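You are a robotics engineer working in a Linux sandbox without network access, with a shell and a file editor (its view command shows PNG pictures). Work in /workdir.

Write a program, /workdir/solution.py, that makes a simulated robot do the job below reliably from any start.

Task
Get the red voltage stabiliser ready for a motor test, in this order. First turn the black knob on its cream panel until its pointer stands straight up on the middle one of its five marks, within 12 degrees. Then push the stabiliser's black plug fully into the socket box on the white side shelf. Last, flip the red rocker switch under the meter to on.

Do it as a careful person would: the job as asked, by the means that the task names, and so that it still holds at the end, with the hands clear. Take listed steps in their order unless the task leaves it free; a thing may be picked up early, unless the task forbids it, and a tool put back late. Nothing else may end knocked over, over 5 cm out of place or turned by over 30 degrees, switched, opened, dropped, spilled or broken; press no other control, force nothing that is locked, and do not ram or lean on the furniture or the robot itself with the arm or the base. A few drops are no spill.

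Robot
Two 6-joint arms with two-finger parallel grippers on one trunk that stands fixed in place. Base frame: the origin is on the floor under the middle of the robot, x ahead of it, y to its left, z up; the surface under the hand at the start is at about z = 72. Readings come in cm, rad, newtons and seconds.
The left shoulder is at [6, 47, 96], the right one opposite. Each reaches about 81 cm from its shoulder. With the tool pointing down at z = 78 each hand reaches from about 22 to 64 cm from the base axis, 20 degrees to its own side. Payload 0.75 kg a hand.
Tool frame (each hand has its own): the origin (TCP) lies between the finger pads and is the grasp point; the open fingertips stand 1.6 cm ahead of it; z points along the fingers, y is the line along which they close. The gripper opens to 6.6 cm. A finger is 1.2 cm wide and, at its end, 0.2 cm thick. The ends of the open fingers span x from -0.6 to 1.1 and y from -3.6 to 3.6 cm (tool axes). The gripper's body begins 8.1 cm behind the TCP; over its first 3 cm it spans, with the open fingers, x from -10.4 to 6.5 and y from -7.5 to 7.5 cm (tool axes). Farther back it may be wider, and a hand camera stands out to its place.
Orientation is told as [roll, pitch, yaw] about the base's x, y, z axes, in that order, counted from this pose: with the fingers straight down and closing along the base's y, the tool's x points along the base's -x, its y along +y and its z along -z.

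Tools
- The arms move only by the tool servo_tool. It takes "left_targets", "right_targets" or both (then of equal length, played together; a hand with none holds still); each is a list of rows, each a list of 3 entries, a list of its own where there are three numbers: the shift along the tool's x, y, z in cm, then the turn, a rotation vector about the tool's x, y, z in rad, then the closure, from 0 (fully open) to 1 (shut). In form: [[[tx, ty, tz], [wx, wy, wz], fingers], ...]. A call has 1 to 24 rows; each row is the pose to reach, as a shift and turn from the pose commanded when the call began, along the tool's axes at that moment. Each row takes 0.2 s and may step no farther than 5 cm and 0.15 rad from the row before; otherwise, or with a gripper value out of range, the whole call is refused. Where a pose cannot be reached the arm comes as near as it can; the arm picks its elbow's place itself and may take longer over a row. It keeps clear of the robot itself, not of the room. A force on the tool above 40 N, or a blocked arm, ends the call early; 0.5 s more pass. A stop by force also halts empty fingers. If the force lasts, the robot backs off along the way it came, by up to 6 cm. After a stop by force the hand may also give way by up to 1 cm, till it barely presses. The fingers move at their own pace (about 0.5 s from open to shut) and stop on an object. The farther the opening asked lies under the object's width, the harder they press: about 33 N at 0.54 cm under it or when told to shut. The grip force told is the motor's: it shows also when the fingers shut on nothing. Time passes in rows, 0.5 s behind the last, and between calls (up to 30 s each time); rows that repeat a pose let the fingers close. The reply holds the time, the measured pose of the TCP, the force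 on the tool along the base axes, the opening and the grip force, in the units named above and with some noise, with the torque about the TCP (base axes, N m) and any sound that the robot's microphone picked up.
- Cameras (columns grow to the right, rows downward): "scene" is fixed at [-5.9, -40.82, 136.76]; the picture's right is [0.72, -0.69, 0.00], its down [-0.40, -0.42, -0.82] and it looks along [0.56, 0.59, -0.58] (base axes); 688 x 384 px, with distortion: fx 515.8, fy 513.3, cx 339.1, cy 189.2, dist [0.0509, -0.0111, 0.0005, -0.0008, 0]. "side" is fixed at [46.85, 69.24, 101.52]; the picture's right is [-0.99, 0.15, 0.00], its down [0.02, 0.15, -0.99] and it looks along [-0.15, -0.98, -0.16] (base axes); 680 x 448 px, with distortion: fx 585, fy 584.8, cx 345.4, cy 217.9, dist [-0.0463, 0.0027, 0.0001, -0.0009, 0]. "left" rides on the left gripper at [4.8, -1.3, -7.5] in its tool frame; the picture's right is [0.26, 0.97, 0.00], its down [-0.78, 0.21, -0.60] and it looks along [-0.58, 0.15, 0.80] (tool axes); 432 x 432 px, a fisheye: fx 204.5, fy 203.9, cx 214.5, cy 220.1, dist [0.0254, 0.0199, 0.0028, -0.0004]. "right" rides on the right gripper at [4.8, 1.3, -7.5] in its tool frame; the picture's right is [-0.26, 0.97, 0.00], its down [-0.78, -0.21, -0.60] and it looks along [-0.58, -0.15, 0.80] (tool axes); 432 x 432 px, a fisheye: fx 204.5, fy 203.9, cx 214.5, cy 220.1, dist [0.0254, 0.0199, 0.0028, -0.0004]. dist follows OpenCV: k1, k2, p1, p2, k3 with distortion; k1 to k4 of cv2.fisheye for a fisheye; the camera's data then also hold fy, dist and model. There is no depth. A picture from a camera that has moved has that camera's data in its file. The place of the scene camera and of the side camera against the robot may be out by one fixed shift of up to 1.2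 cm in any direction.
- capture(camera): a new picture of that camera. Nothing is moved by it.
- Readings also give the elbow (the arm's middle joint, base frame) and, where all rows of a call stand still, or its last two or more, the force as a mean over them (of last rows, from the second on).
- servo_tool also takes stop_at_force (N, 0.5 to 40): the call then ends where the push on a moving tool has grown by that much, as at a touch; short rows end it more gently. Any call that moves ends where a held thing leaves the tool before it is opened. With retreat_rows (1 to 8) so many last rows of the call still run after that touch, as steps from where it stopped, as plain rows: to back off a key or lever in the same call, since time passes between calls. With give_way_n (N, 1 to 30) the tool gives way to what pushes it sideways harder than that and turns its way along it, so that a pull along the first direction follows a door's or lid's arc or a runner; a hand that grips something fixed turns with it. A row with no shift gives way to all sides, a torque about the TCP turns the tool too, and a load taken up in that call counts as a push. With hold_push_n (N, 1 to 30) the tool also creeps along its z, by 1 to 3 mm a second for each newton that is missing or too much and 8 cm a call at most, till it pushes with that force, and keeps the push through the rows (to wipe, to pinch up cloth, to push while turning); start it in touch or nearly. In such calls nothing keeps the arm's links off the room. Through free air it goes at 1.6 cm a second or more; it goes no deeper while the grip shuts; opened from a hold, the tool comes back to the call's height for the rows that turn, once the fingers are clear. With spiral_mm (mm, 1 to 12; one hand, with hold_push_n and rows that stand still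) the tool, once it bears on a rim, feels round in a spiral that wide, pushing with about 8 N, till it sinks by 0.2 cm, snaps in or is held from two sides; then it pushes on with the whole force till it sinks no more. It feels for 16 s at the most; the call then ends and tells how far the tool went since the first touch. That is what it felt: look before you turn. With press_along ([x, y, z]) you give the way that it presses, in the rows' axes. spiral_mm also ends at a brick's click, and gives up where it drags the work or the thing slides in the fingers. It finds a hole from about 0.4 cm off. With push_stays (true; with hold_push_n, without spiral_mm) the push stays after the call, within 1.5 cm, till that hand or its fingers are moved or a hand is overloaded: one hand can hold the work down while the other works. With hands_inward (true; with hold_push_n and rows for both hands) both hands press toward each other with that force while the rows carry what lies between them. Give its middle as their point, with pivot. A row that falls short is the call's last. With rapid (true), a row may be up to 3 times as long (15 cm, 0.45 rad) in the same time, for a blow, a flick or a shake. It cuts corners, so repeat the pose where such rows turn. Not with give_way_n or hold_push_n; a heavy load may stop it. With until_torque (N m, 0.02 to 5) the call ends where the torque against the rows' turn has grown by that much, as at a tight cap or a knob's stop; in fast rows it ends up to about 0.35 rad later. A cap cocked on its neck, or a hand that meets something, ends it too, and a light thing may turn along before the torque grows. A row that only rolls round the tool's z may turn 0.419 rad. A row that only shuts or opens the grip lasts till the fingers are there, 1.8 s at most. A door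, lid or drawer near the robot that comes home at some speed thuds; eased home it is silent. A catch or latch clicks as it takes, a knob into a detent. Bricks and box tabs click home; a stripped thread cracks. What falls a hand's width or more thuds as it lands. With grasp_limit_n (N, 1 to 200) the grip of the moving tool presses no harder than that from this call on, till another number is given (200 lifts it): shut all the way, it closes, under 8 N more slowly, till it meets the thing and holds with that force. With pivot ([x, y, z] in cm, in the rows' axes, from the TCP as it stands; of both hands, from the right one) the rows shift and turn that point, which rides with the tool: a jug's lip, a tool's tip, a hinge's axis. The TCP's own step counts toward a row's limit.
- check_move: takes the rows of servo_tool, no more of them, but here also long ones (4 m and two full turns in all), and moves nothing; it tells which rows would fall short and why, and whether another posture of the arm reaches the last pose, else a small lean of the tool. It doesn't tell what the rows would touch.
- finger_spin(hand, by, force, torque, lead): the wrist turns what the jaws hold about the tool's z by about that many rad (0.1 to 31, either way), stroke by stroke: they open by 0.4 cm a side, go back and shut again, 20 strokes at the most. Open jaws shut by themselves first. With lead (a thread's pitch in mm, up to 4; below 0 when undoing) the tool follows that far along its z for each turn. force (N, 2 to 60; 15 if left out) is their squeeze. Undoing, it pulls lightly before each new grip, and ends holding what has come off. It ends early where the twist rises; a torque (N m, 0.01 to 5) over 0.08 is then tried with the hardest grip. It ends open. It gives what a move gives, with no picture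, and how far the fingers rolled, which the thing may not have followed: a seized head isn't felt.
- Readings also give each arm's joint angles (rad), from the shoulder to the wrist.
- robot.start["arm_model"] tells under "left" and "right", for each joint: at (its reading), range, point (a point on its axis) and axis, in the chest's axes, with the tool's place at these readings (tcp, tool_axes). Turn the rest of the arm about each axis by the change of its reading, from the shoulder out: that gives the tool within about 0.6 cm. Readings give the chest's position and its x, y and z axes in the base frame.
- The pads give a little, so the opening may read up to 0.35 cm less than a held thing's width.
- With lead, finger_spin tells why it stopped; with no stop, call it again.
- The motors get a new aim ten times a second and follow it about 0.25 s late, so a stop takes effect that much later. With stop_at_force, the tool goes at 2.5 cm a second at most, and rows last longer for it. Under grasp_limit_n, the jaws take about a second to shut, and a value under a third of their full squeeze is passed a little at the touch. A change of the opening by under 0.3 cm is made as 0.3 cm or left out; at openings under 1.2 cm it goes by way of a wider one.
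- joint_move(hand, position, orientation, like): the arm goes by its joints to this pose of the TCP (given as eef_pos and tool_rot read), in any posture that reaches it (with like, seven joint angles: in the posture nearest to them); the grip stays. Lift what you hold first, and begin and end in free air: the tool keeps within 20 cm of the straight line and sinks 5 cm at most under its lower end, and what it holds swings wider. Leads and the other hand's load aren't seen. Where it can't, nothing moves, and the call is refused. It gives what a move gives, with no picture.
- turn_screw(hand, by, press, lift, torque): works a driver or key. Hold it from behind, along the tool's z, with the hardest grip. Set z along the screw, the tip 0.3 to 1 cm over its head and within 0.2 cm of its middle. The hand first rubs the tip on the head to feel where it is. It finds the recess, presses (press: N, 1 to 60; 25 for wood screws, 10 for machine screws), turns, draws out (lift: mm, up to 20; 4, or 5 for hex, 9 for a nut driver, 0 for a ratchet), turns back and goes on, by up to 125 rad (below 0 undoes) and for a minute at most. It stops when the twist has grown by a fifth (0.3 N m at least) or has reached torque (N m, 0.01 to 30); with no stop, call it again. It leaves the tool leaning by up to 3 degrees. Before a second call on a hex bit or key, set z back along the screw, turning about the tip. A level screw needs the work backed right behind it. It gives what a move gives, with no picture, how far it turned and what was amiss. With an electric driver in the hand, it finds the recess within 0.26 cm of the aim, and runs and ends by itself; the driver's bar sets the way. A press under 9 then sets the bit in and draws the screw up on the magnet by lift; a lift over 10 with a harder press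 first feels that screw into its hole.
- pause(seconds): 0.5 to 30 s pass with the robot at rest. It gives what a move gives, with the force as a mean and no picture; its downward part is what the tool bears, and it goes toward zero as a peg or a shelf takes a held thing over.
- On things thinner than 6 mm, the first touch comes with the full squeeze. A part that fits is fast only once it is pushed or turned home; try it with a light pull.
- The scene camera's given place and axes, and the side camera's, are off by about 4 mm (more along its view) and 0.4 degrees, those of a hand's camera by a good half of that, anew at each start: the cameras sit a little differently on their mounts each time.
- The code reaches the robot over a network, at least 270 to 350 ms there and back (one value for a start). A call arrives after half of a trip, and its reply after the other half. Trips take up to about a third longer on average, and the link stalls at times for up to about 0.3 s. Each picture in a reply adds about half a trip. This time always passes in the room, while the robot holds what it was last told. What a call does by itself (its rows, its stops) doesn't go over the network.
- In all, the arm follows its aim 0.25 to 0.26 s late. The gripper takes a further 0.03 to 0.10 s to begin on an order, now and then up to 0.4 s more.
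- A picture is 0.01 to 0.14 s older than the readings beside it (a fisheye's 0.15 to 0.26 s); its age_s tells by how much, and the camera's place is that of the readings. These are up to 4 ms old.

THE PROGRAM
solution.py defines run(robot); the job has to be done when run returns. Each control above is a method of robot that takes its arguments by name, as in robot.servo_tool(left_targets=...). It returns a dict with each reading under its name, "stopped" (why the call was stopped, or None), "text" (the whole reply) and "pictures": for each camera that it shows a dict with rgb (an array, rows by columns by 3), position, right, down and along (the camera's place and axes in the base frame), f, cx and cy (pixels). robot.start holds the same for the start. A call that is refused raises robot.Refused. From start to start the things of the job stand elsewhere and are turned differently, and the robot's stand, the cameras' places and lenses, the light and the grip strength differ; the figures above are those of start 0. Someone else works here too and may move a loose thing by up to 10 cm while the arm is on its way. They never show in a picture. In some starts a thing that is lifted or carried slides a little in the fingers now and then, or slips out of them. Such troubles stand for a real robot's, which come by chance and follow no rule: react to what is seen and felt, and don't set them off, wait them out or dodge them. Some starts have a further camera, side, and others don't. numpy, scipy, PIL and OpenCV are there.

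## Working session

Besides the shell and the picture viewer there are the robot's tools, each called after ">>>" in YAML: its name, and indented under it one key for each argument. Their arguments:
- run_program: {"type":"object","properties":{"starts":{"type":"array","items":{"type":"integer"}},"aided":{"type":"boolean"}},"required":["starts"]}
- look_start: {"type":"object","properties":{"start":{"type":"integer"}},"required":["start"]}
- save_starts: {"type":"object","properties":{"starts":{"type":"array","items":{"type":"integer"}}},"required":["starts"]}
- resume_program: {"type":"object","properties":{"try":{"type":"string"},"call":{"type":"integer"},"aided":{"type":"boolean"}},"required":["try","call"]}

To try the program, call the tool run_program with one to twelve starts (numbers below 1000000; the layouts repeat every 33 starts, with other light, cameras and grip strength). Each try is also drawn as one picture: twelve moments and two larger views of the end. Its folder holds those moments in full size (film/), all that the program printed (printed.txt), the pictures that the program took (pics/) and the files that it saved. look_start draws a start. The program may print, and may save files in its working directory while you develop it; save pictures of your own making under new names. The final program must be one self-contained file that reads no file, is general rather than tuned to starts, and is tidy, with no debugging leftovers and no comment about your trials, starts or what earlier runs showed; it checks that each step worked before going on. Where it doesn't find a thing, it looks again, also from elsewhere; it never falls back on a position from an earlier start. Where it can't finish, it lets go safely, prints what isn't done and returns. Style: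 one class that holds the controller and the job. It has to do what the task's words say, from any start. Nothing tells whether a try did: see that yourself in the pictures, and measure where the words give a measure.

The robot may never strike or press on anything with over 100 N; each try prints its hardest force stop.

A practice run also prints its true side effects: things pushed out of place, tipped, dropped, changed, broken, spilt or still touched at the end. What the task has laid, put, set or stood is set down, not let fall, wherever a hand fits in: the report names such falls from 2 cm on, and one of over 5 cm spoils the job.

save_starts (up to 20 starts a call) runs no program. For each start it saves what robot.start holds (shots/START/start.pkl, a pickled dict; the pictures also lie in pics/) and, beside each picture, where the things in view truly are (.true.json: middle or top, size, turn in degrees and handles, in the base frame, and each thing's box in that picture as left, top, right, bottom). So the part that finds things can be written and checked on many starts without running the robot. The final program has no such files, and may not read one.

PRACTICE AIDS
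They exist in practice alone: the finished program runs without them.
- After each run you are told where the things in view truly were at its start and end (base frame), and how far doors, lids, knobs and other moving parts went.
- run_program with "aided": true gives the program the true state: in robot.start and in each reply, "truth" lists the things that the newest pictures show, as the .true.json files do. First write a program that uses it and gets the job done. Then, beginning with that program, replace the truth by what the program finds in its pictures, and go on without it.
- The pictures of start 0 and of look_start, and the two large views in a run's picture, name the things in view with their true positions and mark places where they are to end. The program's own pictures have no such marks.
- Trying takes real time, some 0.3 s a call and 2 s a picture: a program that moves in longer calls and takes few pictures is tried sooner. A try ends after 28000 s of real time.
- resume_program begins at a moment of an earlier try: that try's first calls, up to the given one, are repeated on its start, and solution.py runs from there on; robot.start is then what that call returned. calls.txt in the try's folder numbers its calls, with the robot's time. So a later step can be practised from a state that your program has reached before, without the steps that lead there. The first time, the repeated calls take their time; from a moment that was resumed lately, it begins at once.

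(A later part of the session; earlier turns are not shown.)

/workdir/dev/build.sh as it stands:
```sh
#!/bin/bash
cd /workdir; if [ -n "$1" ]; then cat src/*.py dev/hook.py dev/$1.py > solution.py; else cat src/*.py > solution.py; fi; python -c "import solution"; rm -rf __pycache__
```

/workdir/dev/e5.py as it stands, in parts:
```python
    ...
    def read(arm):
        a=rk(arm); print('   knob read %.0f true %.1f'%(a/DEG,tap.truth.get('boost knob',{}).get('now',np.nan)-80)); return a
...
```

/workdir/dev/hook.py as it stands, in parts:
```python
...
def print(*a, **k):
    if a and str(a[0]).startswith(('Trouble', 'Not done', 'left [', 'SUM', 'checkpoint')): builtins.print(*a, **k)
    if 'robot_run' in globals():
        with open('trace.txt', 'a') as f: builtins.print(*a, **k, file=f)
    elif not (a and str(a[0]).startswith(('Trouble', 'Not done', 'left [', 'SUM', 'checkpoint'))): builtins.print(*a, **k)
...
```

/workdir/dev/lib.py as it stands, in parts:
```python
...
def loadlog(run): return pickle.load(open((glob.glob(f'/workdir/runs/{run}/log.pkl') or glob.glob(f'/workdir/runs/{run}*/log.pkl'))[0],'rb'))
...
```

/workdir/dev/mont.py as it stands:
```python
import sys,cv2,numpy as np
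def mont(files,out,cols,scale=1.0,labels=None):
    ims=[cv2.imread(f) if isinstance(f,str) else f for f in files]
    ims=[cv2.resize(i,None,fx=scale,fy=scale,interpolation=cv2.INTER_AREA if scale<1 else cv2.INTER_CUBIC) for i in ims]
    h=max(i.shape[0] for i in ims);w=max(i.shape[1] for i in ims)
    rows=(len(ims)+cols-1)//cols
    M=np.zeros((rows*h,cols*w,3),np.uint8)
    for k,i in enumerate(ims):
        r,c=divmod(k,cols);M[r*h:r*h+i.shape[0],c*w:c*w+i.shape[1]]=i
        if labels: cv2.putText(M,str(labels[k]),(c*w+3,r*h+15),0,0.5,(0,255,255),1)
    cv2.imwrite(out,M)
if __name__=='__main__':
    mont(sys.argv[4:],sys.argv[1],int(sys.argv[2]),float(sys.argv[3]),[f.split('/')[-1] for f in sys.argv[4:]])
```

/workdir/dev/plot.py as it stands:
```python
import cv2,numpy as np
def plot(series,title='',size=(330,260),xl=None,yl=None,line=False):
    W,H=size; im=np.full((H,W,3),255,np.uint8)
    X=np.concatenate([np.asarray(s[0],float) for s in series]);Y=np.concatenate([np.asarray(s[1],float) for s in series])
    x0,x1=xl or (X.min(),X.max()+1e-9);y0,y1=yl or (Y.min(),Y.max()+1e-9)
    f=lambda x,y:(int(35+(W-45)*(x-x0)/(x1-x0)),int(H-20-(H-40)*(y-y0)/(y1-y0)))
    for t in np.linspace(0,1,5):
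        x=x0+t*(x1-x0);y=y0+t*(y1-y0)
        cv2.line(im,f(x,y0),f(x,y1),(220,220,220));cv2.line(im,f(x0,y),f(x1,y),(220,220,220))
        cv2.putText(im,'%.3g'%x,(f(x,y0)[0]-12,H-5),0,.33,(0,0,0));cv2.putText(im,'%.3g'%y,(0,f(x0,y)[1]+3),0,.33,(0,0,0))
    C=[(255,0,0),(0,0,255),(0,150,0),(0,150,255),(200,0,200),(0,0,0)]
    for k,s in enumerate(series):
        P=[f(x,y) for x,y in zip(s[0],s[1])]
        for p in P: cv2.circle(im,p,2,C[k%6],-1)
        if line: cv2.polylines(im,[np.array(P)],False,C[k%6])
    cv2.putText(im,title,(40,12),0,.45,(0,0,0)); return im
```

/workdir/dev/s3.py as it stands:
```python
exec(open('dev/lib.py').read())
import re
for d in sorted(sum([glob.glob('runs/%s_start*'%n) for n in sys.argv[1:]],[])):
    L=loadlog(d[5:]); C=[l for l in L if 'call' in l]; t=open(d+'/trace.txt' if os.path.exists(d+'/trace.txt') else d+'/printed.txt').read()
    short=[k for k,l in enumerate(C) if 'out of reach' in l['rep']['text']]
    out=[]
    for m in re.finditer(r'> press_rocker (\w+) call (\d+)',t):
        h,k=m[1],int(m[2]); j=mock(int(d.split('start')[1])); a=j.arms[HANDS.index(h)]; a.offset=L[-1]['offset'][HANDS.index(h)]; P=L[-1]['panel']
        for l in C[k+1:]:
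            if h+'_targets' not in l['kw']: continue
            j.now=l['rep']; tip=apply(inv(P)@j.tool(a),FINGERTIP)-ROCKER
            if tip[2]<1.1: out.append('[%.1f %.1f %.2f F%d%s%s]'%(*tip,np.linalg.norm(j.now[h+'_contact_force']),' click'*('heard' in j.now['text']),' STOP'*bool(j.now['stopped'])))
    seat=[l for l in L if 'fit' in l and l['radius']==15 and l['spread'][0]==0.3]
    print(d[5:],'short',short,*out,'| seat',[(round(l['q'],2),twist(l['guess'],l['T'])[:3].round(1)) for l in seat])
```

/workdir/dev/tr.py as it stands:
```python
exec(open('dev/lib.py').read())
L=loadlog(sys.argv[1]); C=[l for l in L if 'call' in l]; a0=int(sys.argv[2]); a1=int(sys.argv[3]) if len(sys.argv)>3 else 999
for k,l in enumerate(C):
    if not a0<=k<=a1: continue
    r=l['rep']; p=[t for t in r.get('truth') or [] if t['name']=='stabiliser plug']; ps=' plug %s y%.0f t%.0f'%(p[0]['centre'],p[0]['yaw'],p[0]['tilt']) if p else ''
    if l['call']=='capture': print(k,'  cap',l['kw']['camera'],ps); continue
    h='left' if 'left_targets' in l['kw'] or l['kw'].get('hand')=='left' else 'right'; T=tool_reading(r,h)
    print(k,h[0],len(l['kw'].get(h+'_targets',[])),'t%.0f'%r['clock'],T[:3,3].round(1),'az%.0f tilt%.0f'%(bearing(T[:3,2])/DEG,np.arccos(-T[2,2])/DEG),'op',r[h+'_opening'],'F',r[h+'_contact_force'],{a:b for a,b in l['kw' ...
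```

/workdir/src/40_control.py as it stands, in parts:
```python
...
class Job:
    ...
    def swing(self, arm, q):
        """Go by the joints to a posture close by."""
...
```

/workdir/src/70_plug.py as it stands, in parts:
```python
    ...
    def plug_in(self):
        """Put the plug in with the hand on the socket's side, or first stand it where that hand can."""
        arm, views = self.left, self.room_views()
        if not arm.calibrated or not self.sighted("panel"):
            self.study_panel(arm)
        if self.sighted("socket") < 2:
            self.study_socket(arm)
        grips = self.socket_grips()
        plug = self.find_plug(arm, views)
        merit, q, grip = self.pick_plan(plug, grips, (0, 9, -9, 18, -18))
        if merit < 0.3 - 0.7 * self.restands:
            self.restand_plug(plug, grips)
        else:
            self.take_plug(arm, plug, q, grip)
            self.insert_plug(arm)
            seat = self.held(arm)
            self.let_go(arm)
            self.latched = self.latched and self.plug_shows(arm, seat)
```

>>> run_program:
  starts: [17,3,29]
  aided: true

```text
start 17: the program ran to its end; ended at 313 s after 135 calls; force stops 0; side effects: none; picture: runs/022_start17/film.png
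truly, at the start (base frame, cm): boost knob middle [40.1, 12.3, 79.6], turned to 0.0 degrees (shut 0.0, open 160.0); stabiliser plug middle [28.6, 25.6, 74.0], turned 75.0 degrees; socket middle [31.0, 40.0, 72.5], turned 90.0 degrees; stabiliser switch middle [39.5, 23.9, 75.6], turned to -12.0 degrees (shut -12.0, open 12.0); insulation film square middle [40.7, -15.0, 72.0], its own corners [[42.3, -14.7, 72.0], [40.4, -13.4, 72.0], [39.1, -15.3, 72.0], [41.0, -16.6, 72.0]], 100% lying open; purple slot pick middle [47.7, 5.1, 73.0], turned -175.0 degrees; bearing cup middle [51.5, -2.2, 72.8], turned 90.0 degrees; insulation film square middle [40.7, -18.6, 72.0], its own corners [[42.4, -18.8, 72.0], [40.9, -17.0, 72.0], [39.0, -18.4, 72.0], [40.5, -20.2, 72.0]], 100% lying open; insulation film square middle [44.5, -15.8, 72.0], its own corners [[45.8, -16.9, 72.0], [45.6, -14.6, 72.0], [43.2, -14.7, 72.0], [43.4, -17.0, 72.0]], 100% lying open; wooden tool handle middle [54.7, 3.6, 73.3], turned -169.0 degrees; insulation film square middle [44.5, -19.4, 72.0], its own corners [[45.4, -20.8, 72.0], [45.9, -18.5, 72.0], [43.6, -18.0, 72.0], [43.1, -20.2, 72.0]], 100% lying open; voltage stabiliser middle [55.1, 17.8, 80.6], turned 95.0 degrees; insulation film square middle [40.7, -22.2, 72.0], its own corners [[42.2, -22.8, 72.0], [41.4, -20.7, 72.0], [39.2, -21.6, 72.0], [40.0, -23.7, 72.0]], 100% lying open; insulation film square middle [44.5, -23.0, 72.0], its own corners [[45.0, -24.6, 72.0], [46.1, -22.6, 72.0], [44.0, -21.4, 72.0], [42.9, -23.4, 72.0]], 100% lying open; steel pin middle [58.0, -4.3, 72.1], turned 90.0 degrees; stabiliser cord middle [42.9, 32.4, 71.8]
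truly, at the end (base frame, cm): boost knob middle [40.1, 12.3, 79.6], turned to 80.0 degrees (shut 0.0, open 160.0); stabiliser plug middle [30.1, 40.0, 73.9], turned -89.0 degrees; socket middle [31.0, 40.0, 72.5], turned 90.0 degrees; stabiliser switch middle [39.5, 23.9, 75.8], turned to 12.0 degrees (shut -12.0, open 12.0); voltmeter needle middle [39.5, 21.2, 82.7], turned to 64.6 degrees (shut 0.0, open 90.0); shallow liner tin middle [43.5, -44.0, 73.1], turned 90.0 degrees; ball bearing middle [43.5, -31.5, 72.5], turned 90.0 degrees; stabiliser cord middle [36.9, 41.1, 71.5]; ball bearing middle [42.3, -27.3, 72.5], turned 90.0 degrees; insulation film square middle [40.7, -22.2, 72.0], its own corners [[42.2, -22.8, 72.0], [41.4, -20.7, 72.0], [39.2, -21.6, 72.0], [40.0, -23.7, 72.0]], 100% lying open; insulation film square middle [44.5, -23.0, 72.0], its own corners [[45.0, -24.6, 72.0], [46.1, -22.6, 72.0], [44.0, -21.4, 72.0], [42.9, -23.4, 72.0]], 100% lying open; insulation film square middle [40.7, -18.6, 72.0], its own corners [[42.4, -18.8, 72.0], [40.9, -17.0, 72.0], [39.0, -18.4, 72.0], [40.5, -20.2, 72.0]], 100% lying open; wiping rag middle [43.4, -57.7, 72.3], its own corners [[49.5, -64.1, 72.3], [48.4, -51.2, 72.3], [37.6, -51.5, 72.4], [38.7, -64.4, 72.3]], 100% lying open; insulation film square middle [44.5, -19.4, 72.0], its own corners [[45.4, -20.8, 72.0], [45.9, -18.5, 72.0], [43.6, -18.0, 72.0], [43.1, -20.2, 72.0]], 100% lying open; insulation film square middle [40.7, -15.0, 72.0], its own corners [[42.3, -14.7, 72.0], [40.4, -13.4, 72.0], [39.1, -15.3, 72.0], [41.0, -16.6, 72.0]], 100% lying open; voltage stabiliser middle [55.1, 17.8, 80.6], turned 95.0 degrees
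truly, parts that move: boost knob turns from 0 (shut) to 160 (open) degrees: 0 at the start, 0 to 80 on the way, 80 at the end; stabiliser switch turns from -12 (shut) to 12 (open) degrees: -12 at the start, -12 to 12 on the way, 12 at the end; lighter button slides from 0 (shut) to 4 (open) mm: -0 at the start, -0 to -0 on the way, -0 at the end; voltmeter needle turns from 0 (shut) to 90 (open) degrees: -0 at the start, -0 to 64.6 on the way, 64.6 at the end
SUM {'turn_knob': 2, 'find_plug': 2, 'confirm_plug': 2, 'restand_plug': 1, 'take_plug': 2, 'push_plug': 1, 'press_rocker': 1}

start 3: the program ran to its end; ended at 267 s after 116 calls; force stops 0; side effects: none; picture: runs/022_start3/film.png
truly, at the start (base frame, cm): boost knob middle [47.6, -16.1, 79.6], turned to 0.0 degrees (shut 0.0, open 160.0); stabiliser plug middle [39.3, -1.9, 74.0], turned 123.0 degrees; socket middle [60.8, 9.9, 72.5], turned 45.0 degrees; stabiliser switch middle [55.4, -7.5, 75.6], turned to -12.0 degrees (shut -12.0, open 12.0); voltage stabiliser middle [62.2, -22.8, 80.6], turned 50.0 degrees; purple slot pick middle [48.0, -26.6, 73.0], turned 140.0 degrees; bearing cup middle [45.5, -34.5, 72.8], turned 45.0 degrees; wooden tool handle middle [51.8, -32.6, 73.3], turned 146.0 degrees; stabiliser cord middle [59.9, 0.6, 72.3]; insulation film square middle [28.8, -35.8, 72.0], its own corners [[30.2, -36.8, 72.0], [29.8, -34.5, 72.0], [27.4, -34.9, 72.0], [27.8, -37.2, 72.0]], 100% lying open; insulation film square middle [30.9, -39.1, 72.0], its own corners [[31.1, -40.8, 72.0], [32.6, -39.0, 72.0], [30.8, -37.4, 72.0], [29.2, -39.2, 72.0]], 100% lying open; steel pin middle [48.6, -40.5, 72.1], turned 45.0 degrees; insulation film square middle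 [26.2, -38.4, 72.0], its own corners [[27.3, -39.7, 72.0], [27.6, -37.4, 72.0], [25.2, -37.1, 72.0], [24.9, -39.4, 72.0]], 100% lying open; insulation film square middle [28.4, -41.6, 72.0], its own corners [[28.0, -43.3, 72.0], [30.0, -42.1, 72.0], [28.7, -40.0, 72.0], [26.7, -41.2, 72.0]], 100% lying open; insulation film square middle [23.7, -40.9, 72.0], its own corners [[24.3, -42.5, 72.0], [25.3, -40.4, 72.0], [23.1, -39.4, 72.0], [22.1, -41.5, 72.0]], 100% lying open; capacitor with a cream lead middle [59.3, -37.6, 73.5], turned 146.0 degrees
truly, at the end (base frame, cm): boost knob middle [47.6, -16.1, 79.6], turned to 80.0 degrees (shut 0.0, open 160.0); stabiliser plug middle [61.5, 9.3, 73.9], turned 51.0 degrees; socket middle [60.8, 9.9, 72.5], turned 45.0 degrees; stabiliser switch middle [55.5, -7.5, 75.8], turned to 12.0 degrees (shut -12.0, open 12.0); insulation film square middle [26.2, -38.4, 72.0], its own corners [[27.3, -39.7, 72.0], [27.6, -37.4, 72.0], [25.2, -37.1, 72.0], [24.9, -39.4, 72.0]], 100% lying open; insulation film square middle [28.8, -35.8, 72.0], its own corners [[30.2, -36.8, 72.0], [29.8, -34.5, 72.0], [27.4, -34.9, 72.0], [27.8, -37.2, 72.0]], 100% lying open; insulation film square middle [28.4, -41.6, 72.0], its own corners [[28.0, -43.3, 72.0], [30.0, -42.1, 72.0], [28.7, -40.0, 72.0], [26.7, -41.2, 72.0]], 100% lying open; insulation film square middle [23.7, -40.9, 72.0], its own corners [[24.3, -42.5, 72.0], [25.3, -40.4, 72.0], [23.1, -39.4, 72.0], [22.1, -41.5, 72.0]], 100% lying open; insulation film square middle [30.9, -39.1, 72.0], its own corners [[31.1, -40.8, 72.0], [32.6, -39.0, 72.0], [30.8, -37.4, 72.0], [29.2, -39.2, 72.0]], 100% lying open; insulation film square middle [25.8, -44.2, 72.0], its own corners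 [[25.0, -45.7, 72.0], [27.2, -45.1, 72.0], [26.6, -42.7, 72.0], [24.4, -43.3, 72.0]], 100% lying open; ball bearing middle [21.2, -45.7, 72.5], turned 45.0 degrees; ball bearing middle [19.1, -49.5, 72.5], turned 45.0 degrees; bearing cup middle [45.5, -34.5, 72.8], turned 45.0 degrees; fibre slot wedge middle [17.7, -55.2, 72.1], turned 35.0 degrees; small motor rotor middle [48.4, -47.9, 74.0], turned 107.0 degrees; purple slot pick middle [48.0, -26.6, 73.0], turned 140.0 degrees
truly, parts that move: boost knob turns from 0 (shut) to 160 (open) degrees: 0 at the start, 0 to 80 on the way, 80 at the end; stabiliser switch turns from -12 (shut) to 12 (open) degrees: -12 at the start, -12 to 12 on the way, 12 at the end; voltmeter needle turns from 0 (shut) to 90 (open) degrees: -0 at the start, -0 to 64.6 on the way, 64.6 at the end; small counter wheel turns from 0 (shut) to 360 (open) degrees: 0 at the start, 0 to 0 on the way, 0 at the end
SUM {'turn_knob': 2, 'find_plug': 1, 'confirm_plug': 1, 'restand_plug': 0, 'take_plug': 1, 'push_plug': 2, 'press_rocker': 1}

start 29: the program ran to its end; ended at 202 s after 87 calls; force stops 0; side effects: none; picture: runs/022_start29/film.png
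truly, at the start (base frame, cm): boost knob middle [40.5, -16.1, 79.6], turned to 0.0 degrees (shut 0.0, open 160.0); stabiliser plug middle [33.6, -11.6, 74.0], turned -103.0 degrees; socket middle [53.7, 9.9, 72.5], turned 45.0 degrees; stabiliser switch middle [48.4, -7.6, 75.6], turned to -12.0 degrees (shut -12.0, open 12.0); stabiliser cord middle [36.7, 3.8, 72.3]; voltmeter needle middle [47.6, -8.1, 82.3], turned to -0.0 degrees (shut 0.0, open 90.0); voltage stabiliser middle [55.1, -22.8, 80.6], turned 50.0 degrees; purple slot pick middle [40.9, -26.6, 73.0], turned 140.0 degrees; wooden tool handle middle [44.7, -32.6, 73.3], turned 146.0 degrees; bearing cup middle [38.4, -34.5, 72.8], turned 45.0 degrees; insulation film square middle [21.7, -35.9, 72.0], its own corners [[23.1, -36.8, 72.0], [22.7, -34.5, 72.0], [20.3, -34.9, 72.0], [20.7, -37.2, 72.0]], 100% lying open; insulation film square middle [23.8, -39.1, 72.0], its own corners [[24.0, -40.8, 72.0], [25.5, -39.0, 72.0], [23.7, -37.5, 72.0], [22.2, -39.2, 72.0]], 100% lying open; capacitor with a cream lead middle [52.2, -37.6, 73.5], turned 146.0 degrees; gas lighter middle [50.2, -42.7, 72.6], turned 7.0 degrees; insulation film square middle [19.2, -38.4, 72.0], its own corners [[20.2, -39.7, 72.0], [20.5, -37.4, 72.0], [18.1, -37.1, 72.0], [17.8, -39.4, 72.0]], 100% lying open; insulation film square middle [21.3, -41.7, 72.0], its own corners [[20.9, -43.3, 72.0], [22.9, -42.1, 72.0], [21.6, -40.0, 72.0], [19.7, -41.2, 72.0]], 100% lying open
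truly, at the end (base frame, cm): boost knob middle [40.5, -16.1, 79.6], turned to 80.0 degrees (shut 0.0, open 160.0); stabiliser plug middle [53.1, 10.6, 73.9], turned -136.0 degrees; socket middle [53.7, 9.9, 72.5], turned 45.0 degrees; stabiliser switch middle [48.4, -7.6, 75.8], turned to 12.0 degrees (shut -12.0, open 12.0); insulation film square middle [23.8, -39.1, 72.0], its own corners [[24.0, -40.8, 72.0], [25.5, -39.0, 72.0], [23.7, -37.5, 72.0], [22.2, -39.2, 72.0]], 100% lying open; insulation film square middle [21.7, -35.9, 72.0], its own corners [[23.1, -36.8, 72.0], [22.7, -34.5, 72.0], [20.3, -34.9, 72.0], [20.7, -37.2, 72.0]], 100% lying open; insulation film square middle [21.3, -41.7, 72.0], its own corners [[20.9, -43.3, 72.0], [22.9, -42.1, 72.0], [21.6, -40.0, 72.0], [19.7, -41.2, 72.0]], 100% lying open; insulation film square middle [19.2, -38.4, 72.0], its own corners [[20.2, -39.7, 72.0], [20.5, -37.4, 72.0], [18.1, -37.1, 72.0], [17.8, -39.4, 72.0]], 100% lying open; bearing cup middle [38.4, -34.5, 72.8], turned 45.0 degrees; insulation film square middle [18.7, -44.2, 72.0], its own corners [[17.9, -45.7, 72.0], [20.2, -45.1, 72.0], [19.5, -42.7, 72.0], [17.3, -43.3, 72.0]], 100% lying open; insulation film square middle [16.6, -40.9, 72.0], its own corners [[17.2, -42.5, 72.0], [18.2, -40.4, 72.0], [16.0, -39.4, 72.0], [15.0, -41.5, 72.0]], 100% lying open; ball bearing middle [14.1, -45.7, 72.5], turned 45.0 degrees; small motor rotor middle [41.4, -47.9, 74.0], turned 107.0 degrees; wooden tool handle middle [44.7, -32.6, 73.3], turned 146.0 degrees; purple slot pick middle [40.9, -26.6, 73.0], turned 140.0 degrees; lighter button middle [46.4, -42.5, 72.6], slid to -0.0 (shut 0.0, open 0.4)
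truly, parts that move: boost knob turns from 0 (shut) to 160 (open) degrees: 0 at the start, 0 to 81.9 on the way, 80 at the end; stabiliser switch turns from -12 (shut) to 12 (open) degrees: -12 at the start, -12 to 12 on the way, 12 at the end; voltmeter needle turns from 0 (shut) to 90 (open) degrees: -0 at the start, -0 to 64.6 on the way, 64.6 at the end; lighter button slides from 0 (shut) to 4 (open) mm: -0 at the start, -0 to -0 on the way, -0 at the end
SUM {'turn_knob': 2, 'find_plug': 1, 'confirm_plug': 1, 'restand_plug': 0, 'take_plug': 1, 'push_plug': 1, 'press_rocker': 1}
```

```bash
cd /workdir; python - <<'E'
exec(open('/workdir/dev/lib.py').read())
for d in sorted(glob.glob('runs/022_*')):
    L=loadlog(d[5:]); C=[l for l in L if 'call' in l]
    for k,l in enumerate(C):
        if l['call']=='joint_move':
            h=l['kw']['hand']; print(d[5:],k,'dt %.1f'%(l['rep']['clock']-C[k-1]['rep']['clock']),'from',np.array(C[k-1]['rep'][h+'_joint angles']),'like',np.array(l['kw']['like']),'got',np.array(l['rep'][h+'_joint angles']))
E
python dev/s3.py 022 | sed 's/np.float64//g; s/array//g'
python dev/tr.py 022_start3 42 100 | cut -c1-120; python dev/tr.py 022_start29 38 56 | cut -c1-120
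```

```text
022_start17 36 dt 1.6 from [ 0.64 -0.09  0.    2.63 -0.53  0.12  0.23] like [ 0.51 -0.01  0.    2.68 -0.97 -0.16  0.39] got [ 0.52 -0.01  0.    2.67 -1.   -0.15  0.42]
022_start17 40 dt 1.5 from [ 0.45 -0.01  0.    2.64 -1.2  -0.14  0.49] like [ 0.49 -0.14  0.    2.55 -0.97  0.14  0.39] got [ 0.49 -0.12  0.    2.56 -1.    0.13  0.42]
022_start17 87 dt 1.5 from [ 0.55 -0.04  0.    2.63  1.25  0.13 -1.63] like [ 0.53 -0.2   0.    2.79  1.57 -0.14 -1.37] got [ 0.53 -0.18  0.    2.78  1.55 -0.13 -1.36]
022_start17 112 dt 1.5 from [ 0.51  0.03  0.    2.77  0.89 -0.14 -0.5 ] like [ 0.56 -0.13  0.    2.64  0.59  0.18 -0.31] got [ 0.55 -0.11  0.    2.65  0.61  0.17 -0.32]
022_start17 120 dt 1.6 from [1.21 0.16 0.   2.21 0.13 0.14 0.74] like [ 1.19  0.12  0.    2.24  0.58 -0.13  0.28] got [ 1.19  0.15  0.    2.24  0.61 -0.12  0.24]
022_start17 134 dt 1.6 from [ 1.01  0.14  0.    2.32  0.92 -0.18 -0.23] like [ 0.93 -0.08  0.    2.28  0.69  0.22 -0.19] got [ 0.94 -0.05  0.    2.29  0.69  0.21 -0.19]
022_start29 69 dt 2.0 from [ 1.09  0.78  0.    1.41 -0.26  0.14  0.51] like [ 1.04  0.8   0.    1.46  0.54 -0.12 -0.3 ] got [ 1.04  0.81  0.    1.46  0.53 -0.12 -0.3 ]
022_start29 86 dt 1.4 from [ 0.99  0.71  0.    1.49  1.29 -0.15 -1.06] like [ 0.85  0.38  0.    1.64  0.99  0.18 -0.82] got [ 0.85  0.43  0.    1.64  1.01  0.17 -0.83]
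022_start3 9 dt 1.5 from [1.08 0.89 0.   1.07 0.54 0.18 0.55] like [ 1.08  0.87  0.    1.07  0.89 -0.16  0.2 ] got [ 1.08  0.89  0.    1.08  0.88 -0.15  0.21]
022_start3 23 dt 1.4 from [ 1.09  0.68  0.    1.54  0.93 -0.14  0.52] like [1.08 0.66 0.   1.47 0.62 0.14 0.74] got [1.08 0.68 0.   1.49 0.64 0.13 0.74]
022_start17 short [] [0.1 0.7 0.73 F12 click] | seat [((0.72), ([ 0., -0.,  0.]))]
022_start29 short [] [0.1 0.3 0.82 F20 click] | seat [((0.75), ([-0. , -0.1,  0.3]))]
022_start3 short [] [0.1 0.9 0.64 F27 click] | seat [((0.66), ([-0.1,  0.1,  0. ]))]
42   cap left  plug [39.3, -1.9, 74.0] y123 t0
43 l 6 t111 [58.3 11.1 79.8] az-31 tilt24 op 6.6 F [-20.5, 13.7, 2.4]   
44   cap left  plug [39.3, -1.9, 74.0] y123 t0
45 l 11 t119 [34.9  1.2 83.8] az-55 tilt29 op 6.6 F [10.4, -16.2, -4.8]   
46   cap left  plug [39.3, -1.9, 74.0] y123 t0
47 l 11 t125 [34.9 -1.8 80.9] az-14 tilt37 op 6.6 F [-5.6, 17.7, 4.6]   
48   cap left  plug [39.3, -1.9, 74.0] y123 t0
49 l 7 t130 [35.3 -3.7 80.2] az12 tilt45 op 6.6 F [-6.2, 24.0, 4.9]   
50   cap left  plug [39.3, -1.9, 74.0] y123 t0
51 l 6 t134 [37.2 -3.3 78.1] az12 tilt45 op 6.6 F [-7.9, 21.1, 6.8]   
52   cap left  plug [39.3, -1.9, 74.0] y123 t0
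53 l 6 t137 [38.8 -2.8 76.4] az10 tilt42 op 6.6 F [1.5, -5.2, 4.3]   
54 l 4 t139 [38.8 -2.7 76.2] az9 tilt42 op 3.39 F [1.6, -7.0, 4.6]   
55 l 7 t141 [38.7 -2.5 78.4] az10 tilt42 op 3.39 F [9.8, -23.5, -9.9]   
56   cap left  plug [39.0, -1.9, 76.3] y112 t2
57 l 20 t148 [61.   8.8 79.3] az-44 tilt39 op 3.39 F [-21.1, 11.8, 4.3]   
58 l 4 t150 [61.2  8.8 78.6] az-44 tilt39 op 3.39 F [-12.7, 9.5, 4.8]   
59 l 3 t151 [61.1  8.8 78.5] az-44 tilt39 op 3.39 F [9.0, -5.5, -2.2]   
60 l 3 t153 [60.8  8.8 78.2] az-45 tilt39 op 3.39 F [9.5, -5.6, -1.4]   
61 l 3 t154 [61.   8.9 78.3] az-45 tilt39 op 3.39 F [-10.1, 6.0, -1.1]   
62   cap left  plug [61.7, 9.3, 76.9] y53 t1
63 l 3 t158 [60.7  8.7 77.7] az-44 tilt40 op 3.39 F [4.4, -2.2, 5.5]   
64 l 3 t160 [60.7  8.8 77.4] az-45 tilt39 op 3.39 F [-20.1, 11.1, 5.4]   
65 l 3 t161 [60.8  8.7 77.6] az-46 tilt40 op 3.39 F [-4.8, 2.3, -0.3]   
66   cap left  plug [61.5, 9.1, 76.3] y52 t2
67 l 4 t166 [60.8  8.8 76.8] az-44 tilt40 op 3.39 F [5.6, -2.3, 4.1]   
68 l 4 t167 [60.8  8.8 75.5] az-45 tilt40 op 3.39 F [-12.9, 8.6, 7.0]   
69 l 3 t169 [60.8  8.8 75.5] az-44 tilt40 op 3.39 F [-1.0, 2.4, -4.6]   
70 l 3 t170 [60.7  8.8 75.6] az-45 tilt40 op 3.39 F [8.3, -4.0, -6.6]   
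71 l 3 t172 [60.7  8.7 75.7] az-45 tilt40 op 3.39 F [-4.3, 2.9, -6.9]   
72 l 3 t173 [60.7  8.6 75.8] az-45 tilt40 op 3.39 F [-7.4, 2.9, 0.0]   
73 l 3 t175 [60.7  8.7 75.7] az-46 tilt40 op 3.39 F [-20.0, 11.9, 5.7]   
74 l 4 t177 [60.8  8.6 75. ] az-44 tilt40 op 3.39 F [-9.9, 8.3, 7.5]   
75 l 3 t178 [60.8  8.5 75. ] az-45 tilt40 op 3.39 F [-19.1, 11.5, 10.8]   
76 l 4 t180 [60.9  8.5 75. ] az-44 tilt40 op 3.39 F [-13.1, 8.3, 11.3]   
77 l 4 t182 [61.2  8.3 75.1] az-44 tilt41 op 3.39 F [-6.2, 4.4, 10.9]   
78 l 6 t184 [61.1  8.3 77.3] az-44 tilt41 op 3.39 F [15.8, -8.1, -9.5]   
79 l 4 t185 [60.6  8.7 78. ] az-44 tilt40 op 3.39 F [15.9, -9.2, -10.3]   
80 l 3 t187 [60.7  8.7 78.2] az-44 tilt40 op 3.39 F [11.6, -8.3, -8.3]   
81   cap left  plug [61.5, 9.1, 76.9] y52 t2
82 l 3 t191 [60.8  8.8 77.5] az-45 tilt40 op 3.39 F [-14.7, 7.8, 5.6]   
83   cap left  plug [61.6, 9.2, 76.2] y51 t2
84 l 4 t195 [61.   8.7 76.9] az-45 tilt40 op 3.39 F [-18.6, 11.9, 6.1]   
85 l 3 t196 [61.   8.6 76.9] az-45 tilt40 op 3.39 F [14.6, -9.4, -11.1]   
86 l 3 t198 [60.8  8.7 76.8] az-46 tilt40 op 3.39 F [20.8, -12.9, -10.8]   
87 l 4 t200 [60.8  8.6 75.9] az-46 tilt40 op 3.39 F [-18.1, 10.8, 6.7]   
88 l 3 t201 [60.8  8.9 75.8] az-46 tilt39 op 3.39 F [14.7, -8.2, -3.1]   
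89 l 3 t203 [60.7  8.7 75.8] az-47 tilt39 op 3.39 F [-19.9, 12.2, 6.4]   
90 l 3 t204 [60.8  8.9 75.8] az-47 tilt39 op 3.39 F [-12.9, 7.4, 5.4]   
91 l 3 t206 [60.8  8.9 75.6] az-47 tilt39 op 3.39 F [-19.2, 11.6, 6.1]   
92 l 3 t207 [60.9  8.7 75.9] az-47 tilt40 op 3.39 F [-4.1, 3.0, -1.6]   
93 l 4 t209 [61.   8.6 75.3] az-46 tilt40 op 3.39 F [5.1, -1.4, 1.7]   
94 l 4 t210 [60.9  8.7 75.2] az-46 tilt40 op 3.36 F [-6.3, 4.8, 11.2]  ['heard: snap'] 
95 l 3 t212 [60.9  8.7 75.2] az-46 tilt40 op 3.36 F [11.4, -5.3, -2.9]   
96 l 4 t214 [60.8  8.7 75.2] az-46 tilt40 op 6.57 F [13.6, -7.0, -6.0]   
97 l 8 t216 [58.9 10.5 78.4] az-46 tilt40 op 6.57 F [19.4, -11.5, -8.3]   
98   cap left  plug [61.5, 9.3, 73.9] y51 t0
99 l 20 t223 [ 27.   38.9 103.4] az-17 tilt15 op 6.57 F [10.0, -4.3, 5.2]   
100 r 18 t227 [42.5 -7.6 92.2] az-44 tilt37 op 6.57 F [-13.1, -24.5, -3.3]   
38   cap left  plug [33.6, -11.6, 74.0] y-103 t1
39 l 10 t99 [30.8 -9.8 80.2] az-25 tilt34 op 6.6 F [-4.7, 21.0, 4.0]   
40   cap left  plug [33.6, -11.6, 74.0] y-103 t1
41 l 3 t103 [ 31.6 -10.6  79.8] az-26 tilt36 op 6.6 F [-7.2, 20.5, 5.2]   
42   cap left  plug [33.6, -11.6, 74.0] y-103 t1
43 l 6 t107 [ 33.1 -11.   77.5] az-25 tilt36 op 6.6 F [-6.5, 23.4, 5.9]   
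44   cap left  plug [33.6, -11.6, 74.0] y-103 t1
45 l 6 t110 [ 34.3 -11.6  75.7] az-24 tilt35 op 6.6 F [-8.3, 23.7, 5.6]   
46 l 4 t112 [ 34.4 -11.6  75.7] az-24 tilt35 op 3.33 F [-8.9, 24.8, 4.8]   
47 l 7 t114 [ 34.3 -11.3  78.1] az-23 tilt34 op 3.33 F [5.6, -18.1, -9.8]   
48   cap left  plug [33.6, -11.1, 76.4] y-109 t1
49 l 22 t121 [53.9  9.9 80.3] az-48 tilt40 op 3.33 F [-14.5, 6.7, 5.4]   
50 l 4 t122 [54.2 10.  79.4] az-47 tilt40 op 3.33 F [-0.4, -0.6, 5.1]   
51 l 3 t124 [54.  10.2 79.1] az-47 tilt40 op 3.33 F [2.8, -2.8, 4.7]   
52   cap left  plug [52.9, 10.4, 76.8] y-134 t2
53 l 3 t127 [54.1 10.3 78.5] az-47 tilt40 op 3.33 F [-11.9, 5.8, 7.1]   
54   cap left  plug [53.1, 10.4, 76.2] y-134 t2
55 l 4 t131 [54.2 10.3 77.7] az-47 tilt40 op 3.33 F [-11.8, 6.9, 8.4]   
56 l 4 t132 [54.2 10.3 76.6] az-47 tilt40 op 3.33 F [-10.9, 7.0, 7.8]   
```

```bash
cd /workdir; sed -i 's/(0, 9, -9, 18, -18)/(0, 9, -9)/' src/70_plug.py; dev/build.sh w
```

```text
(no output)
```

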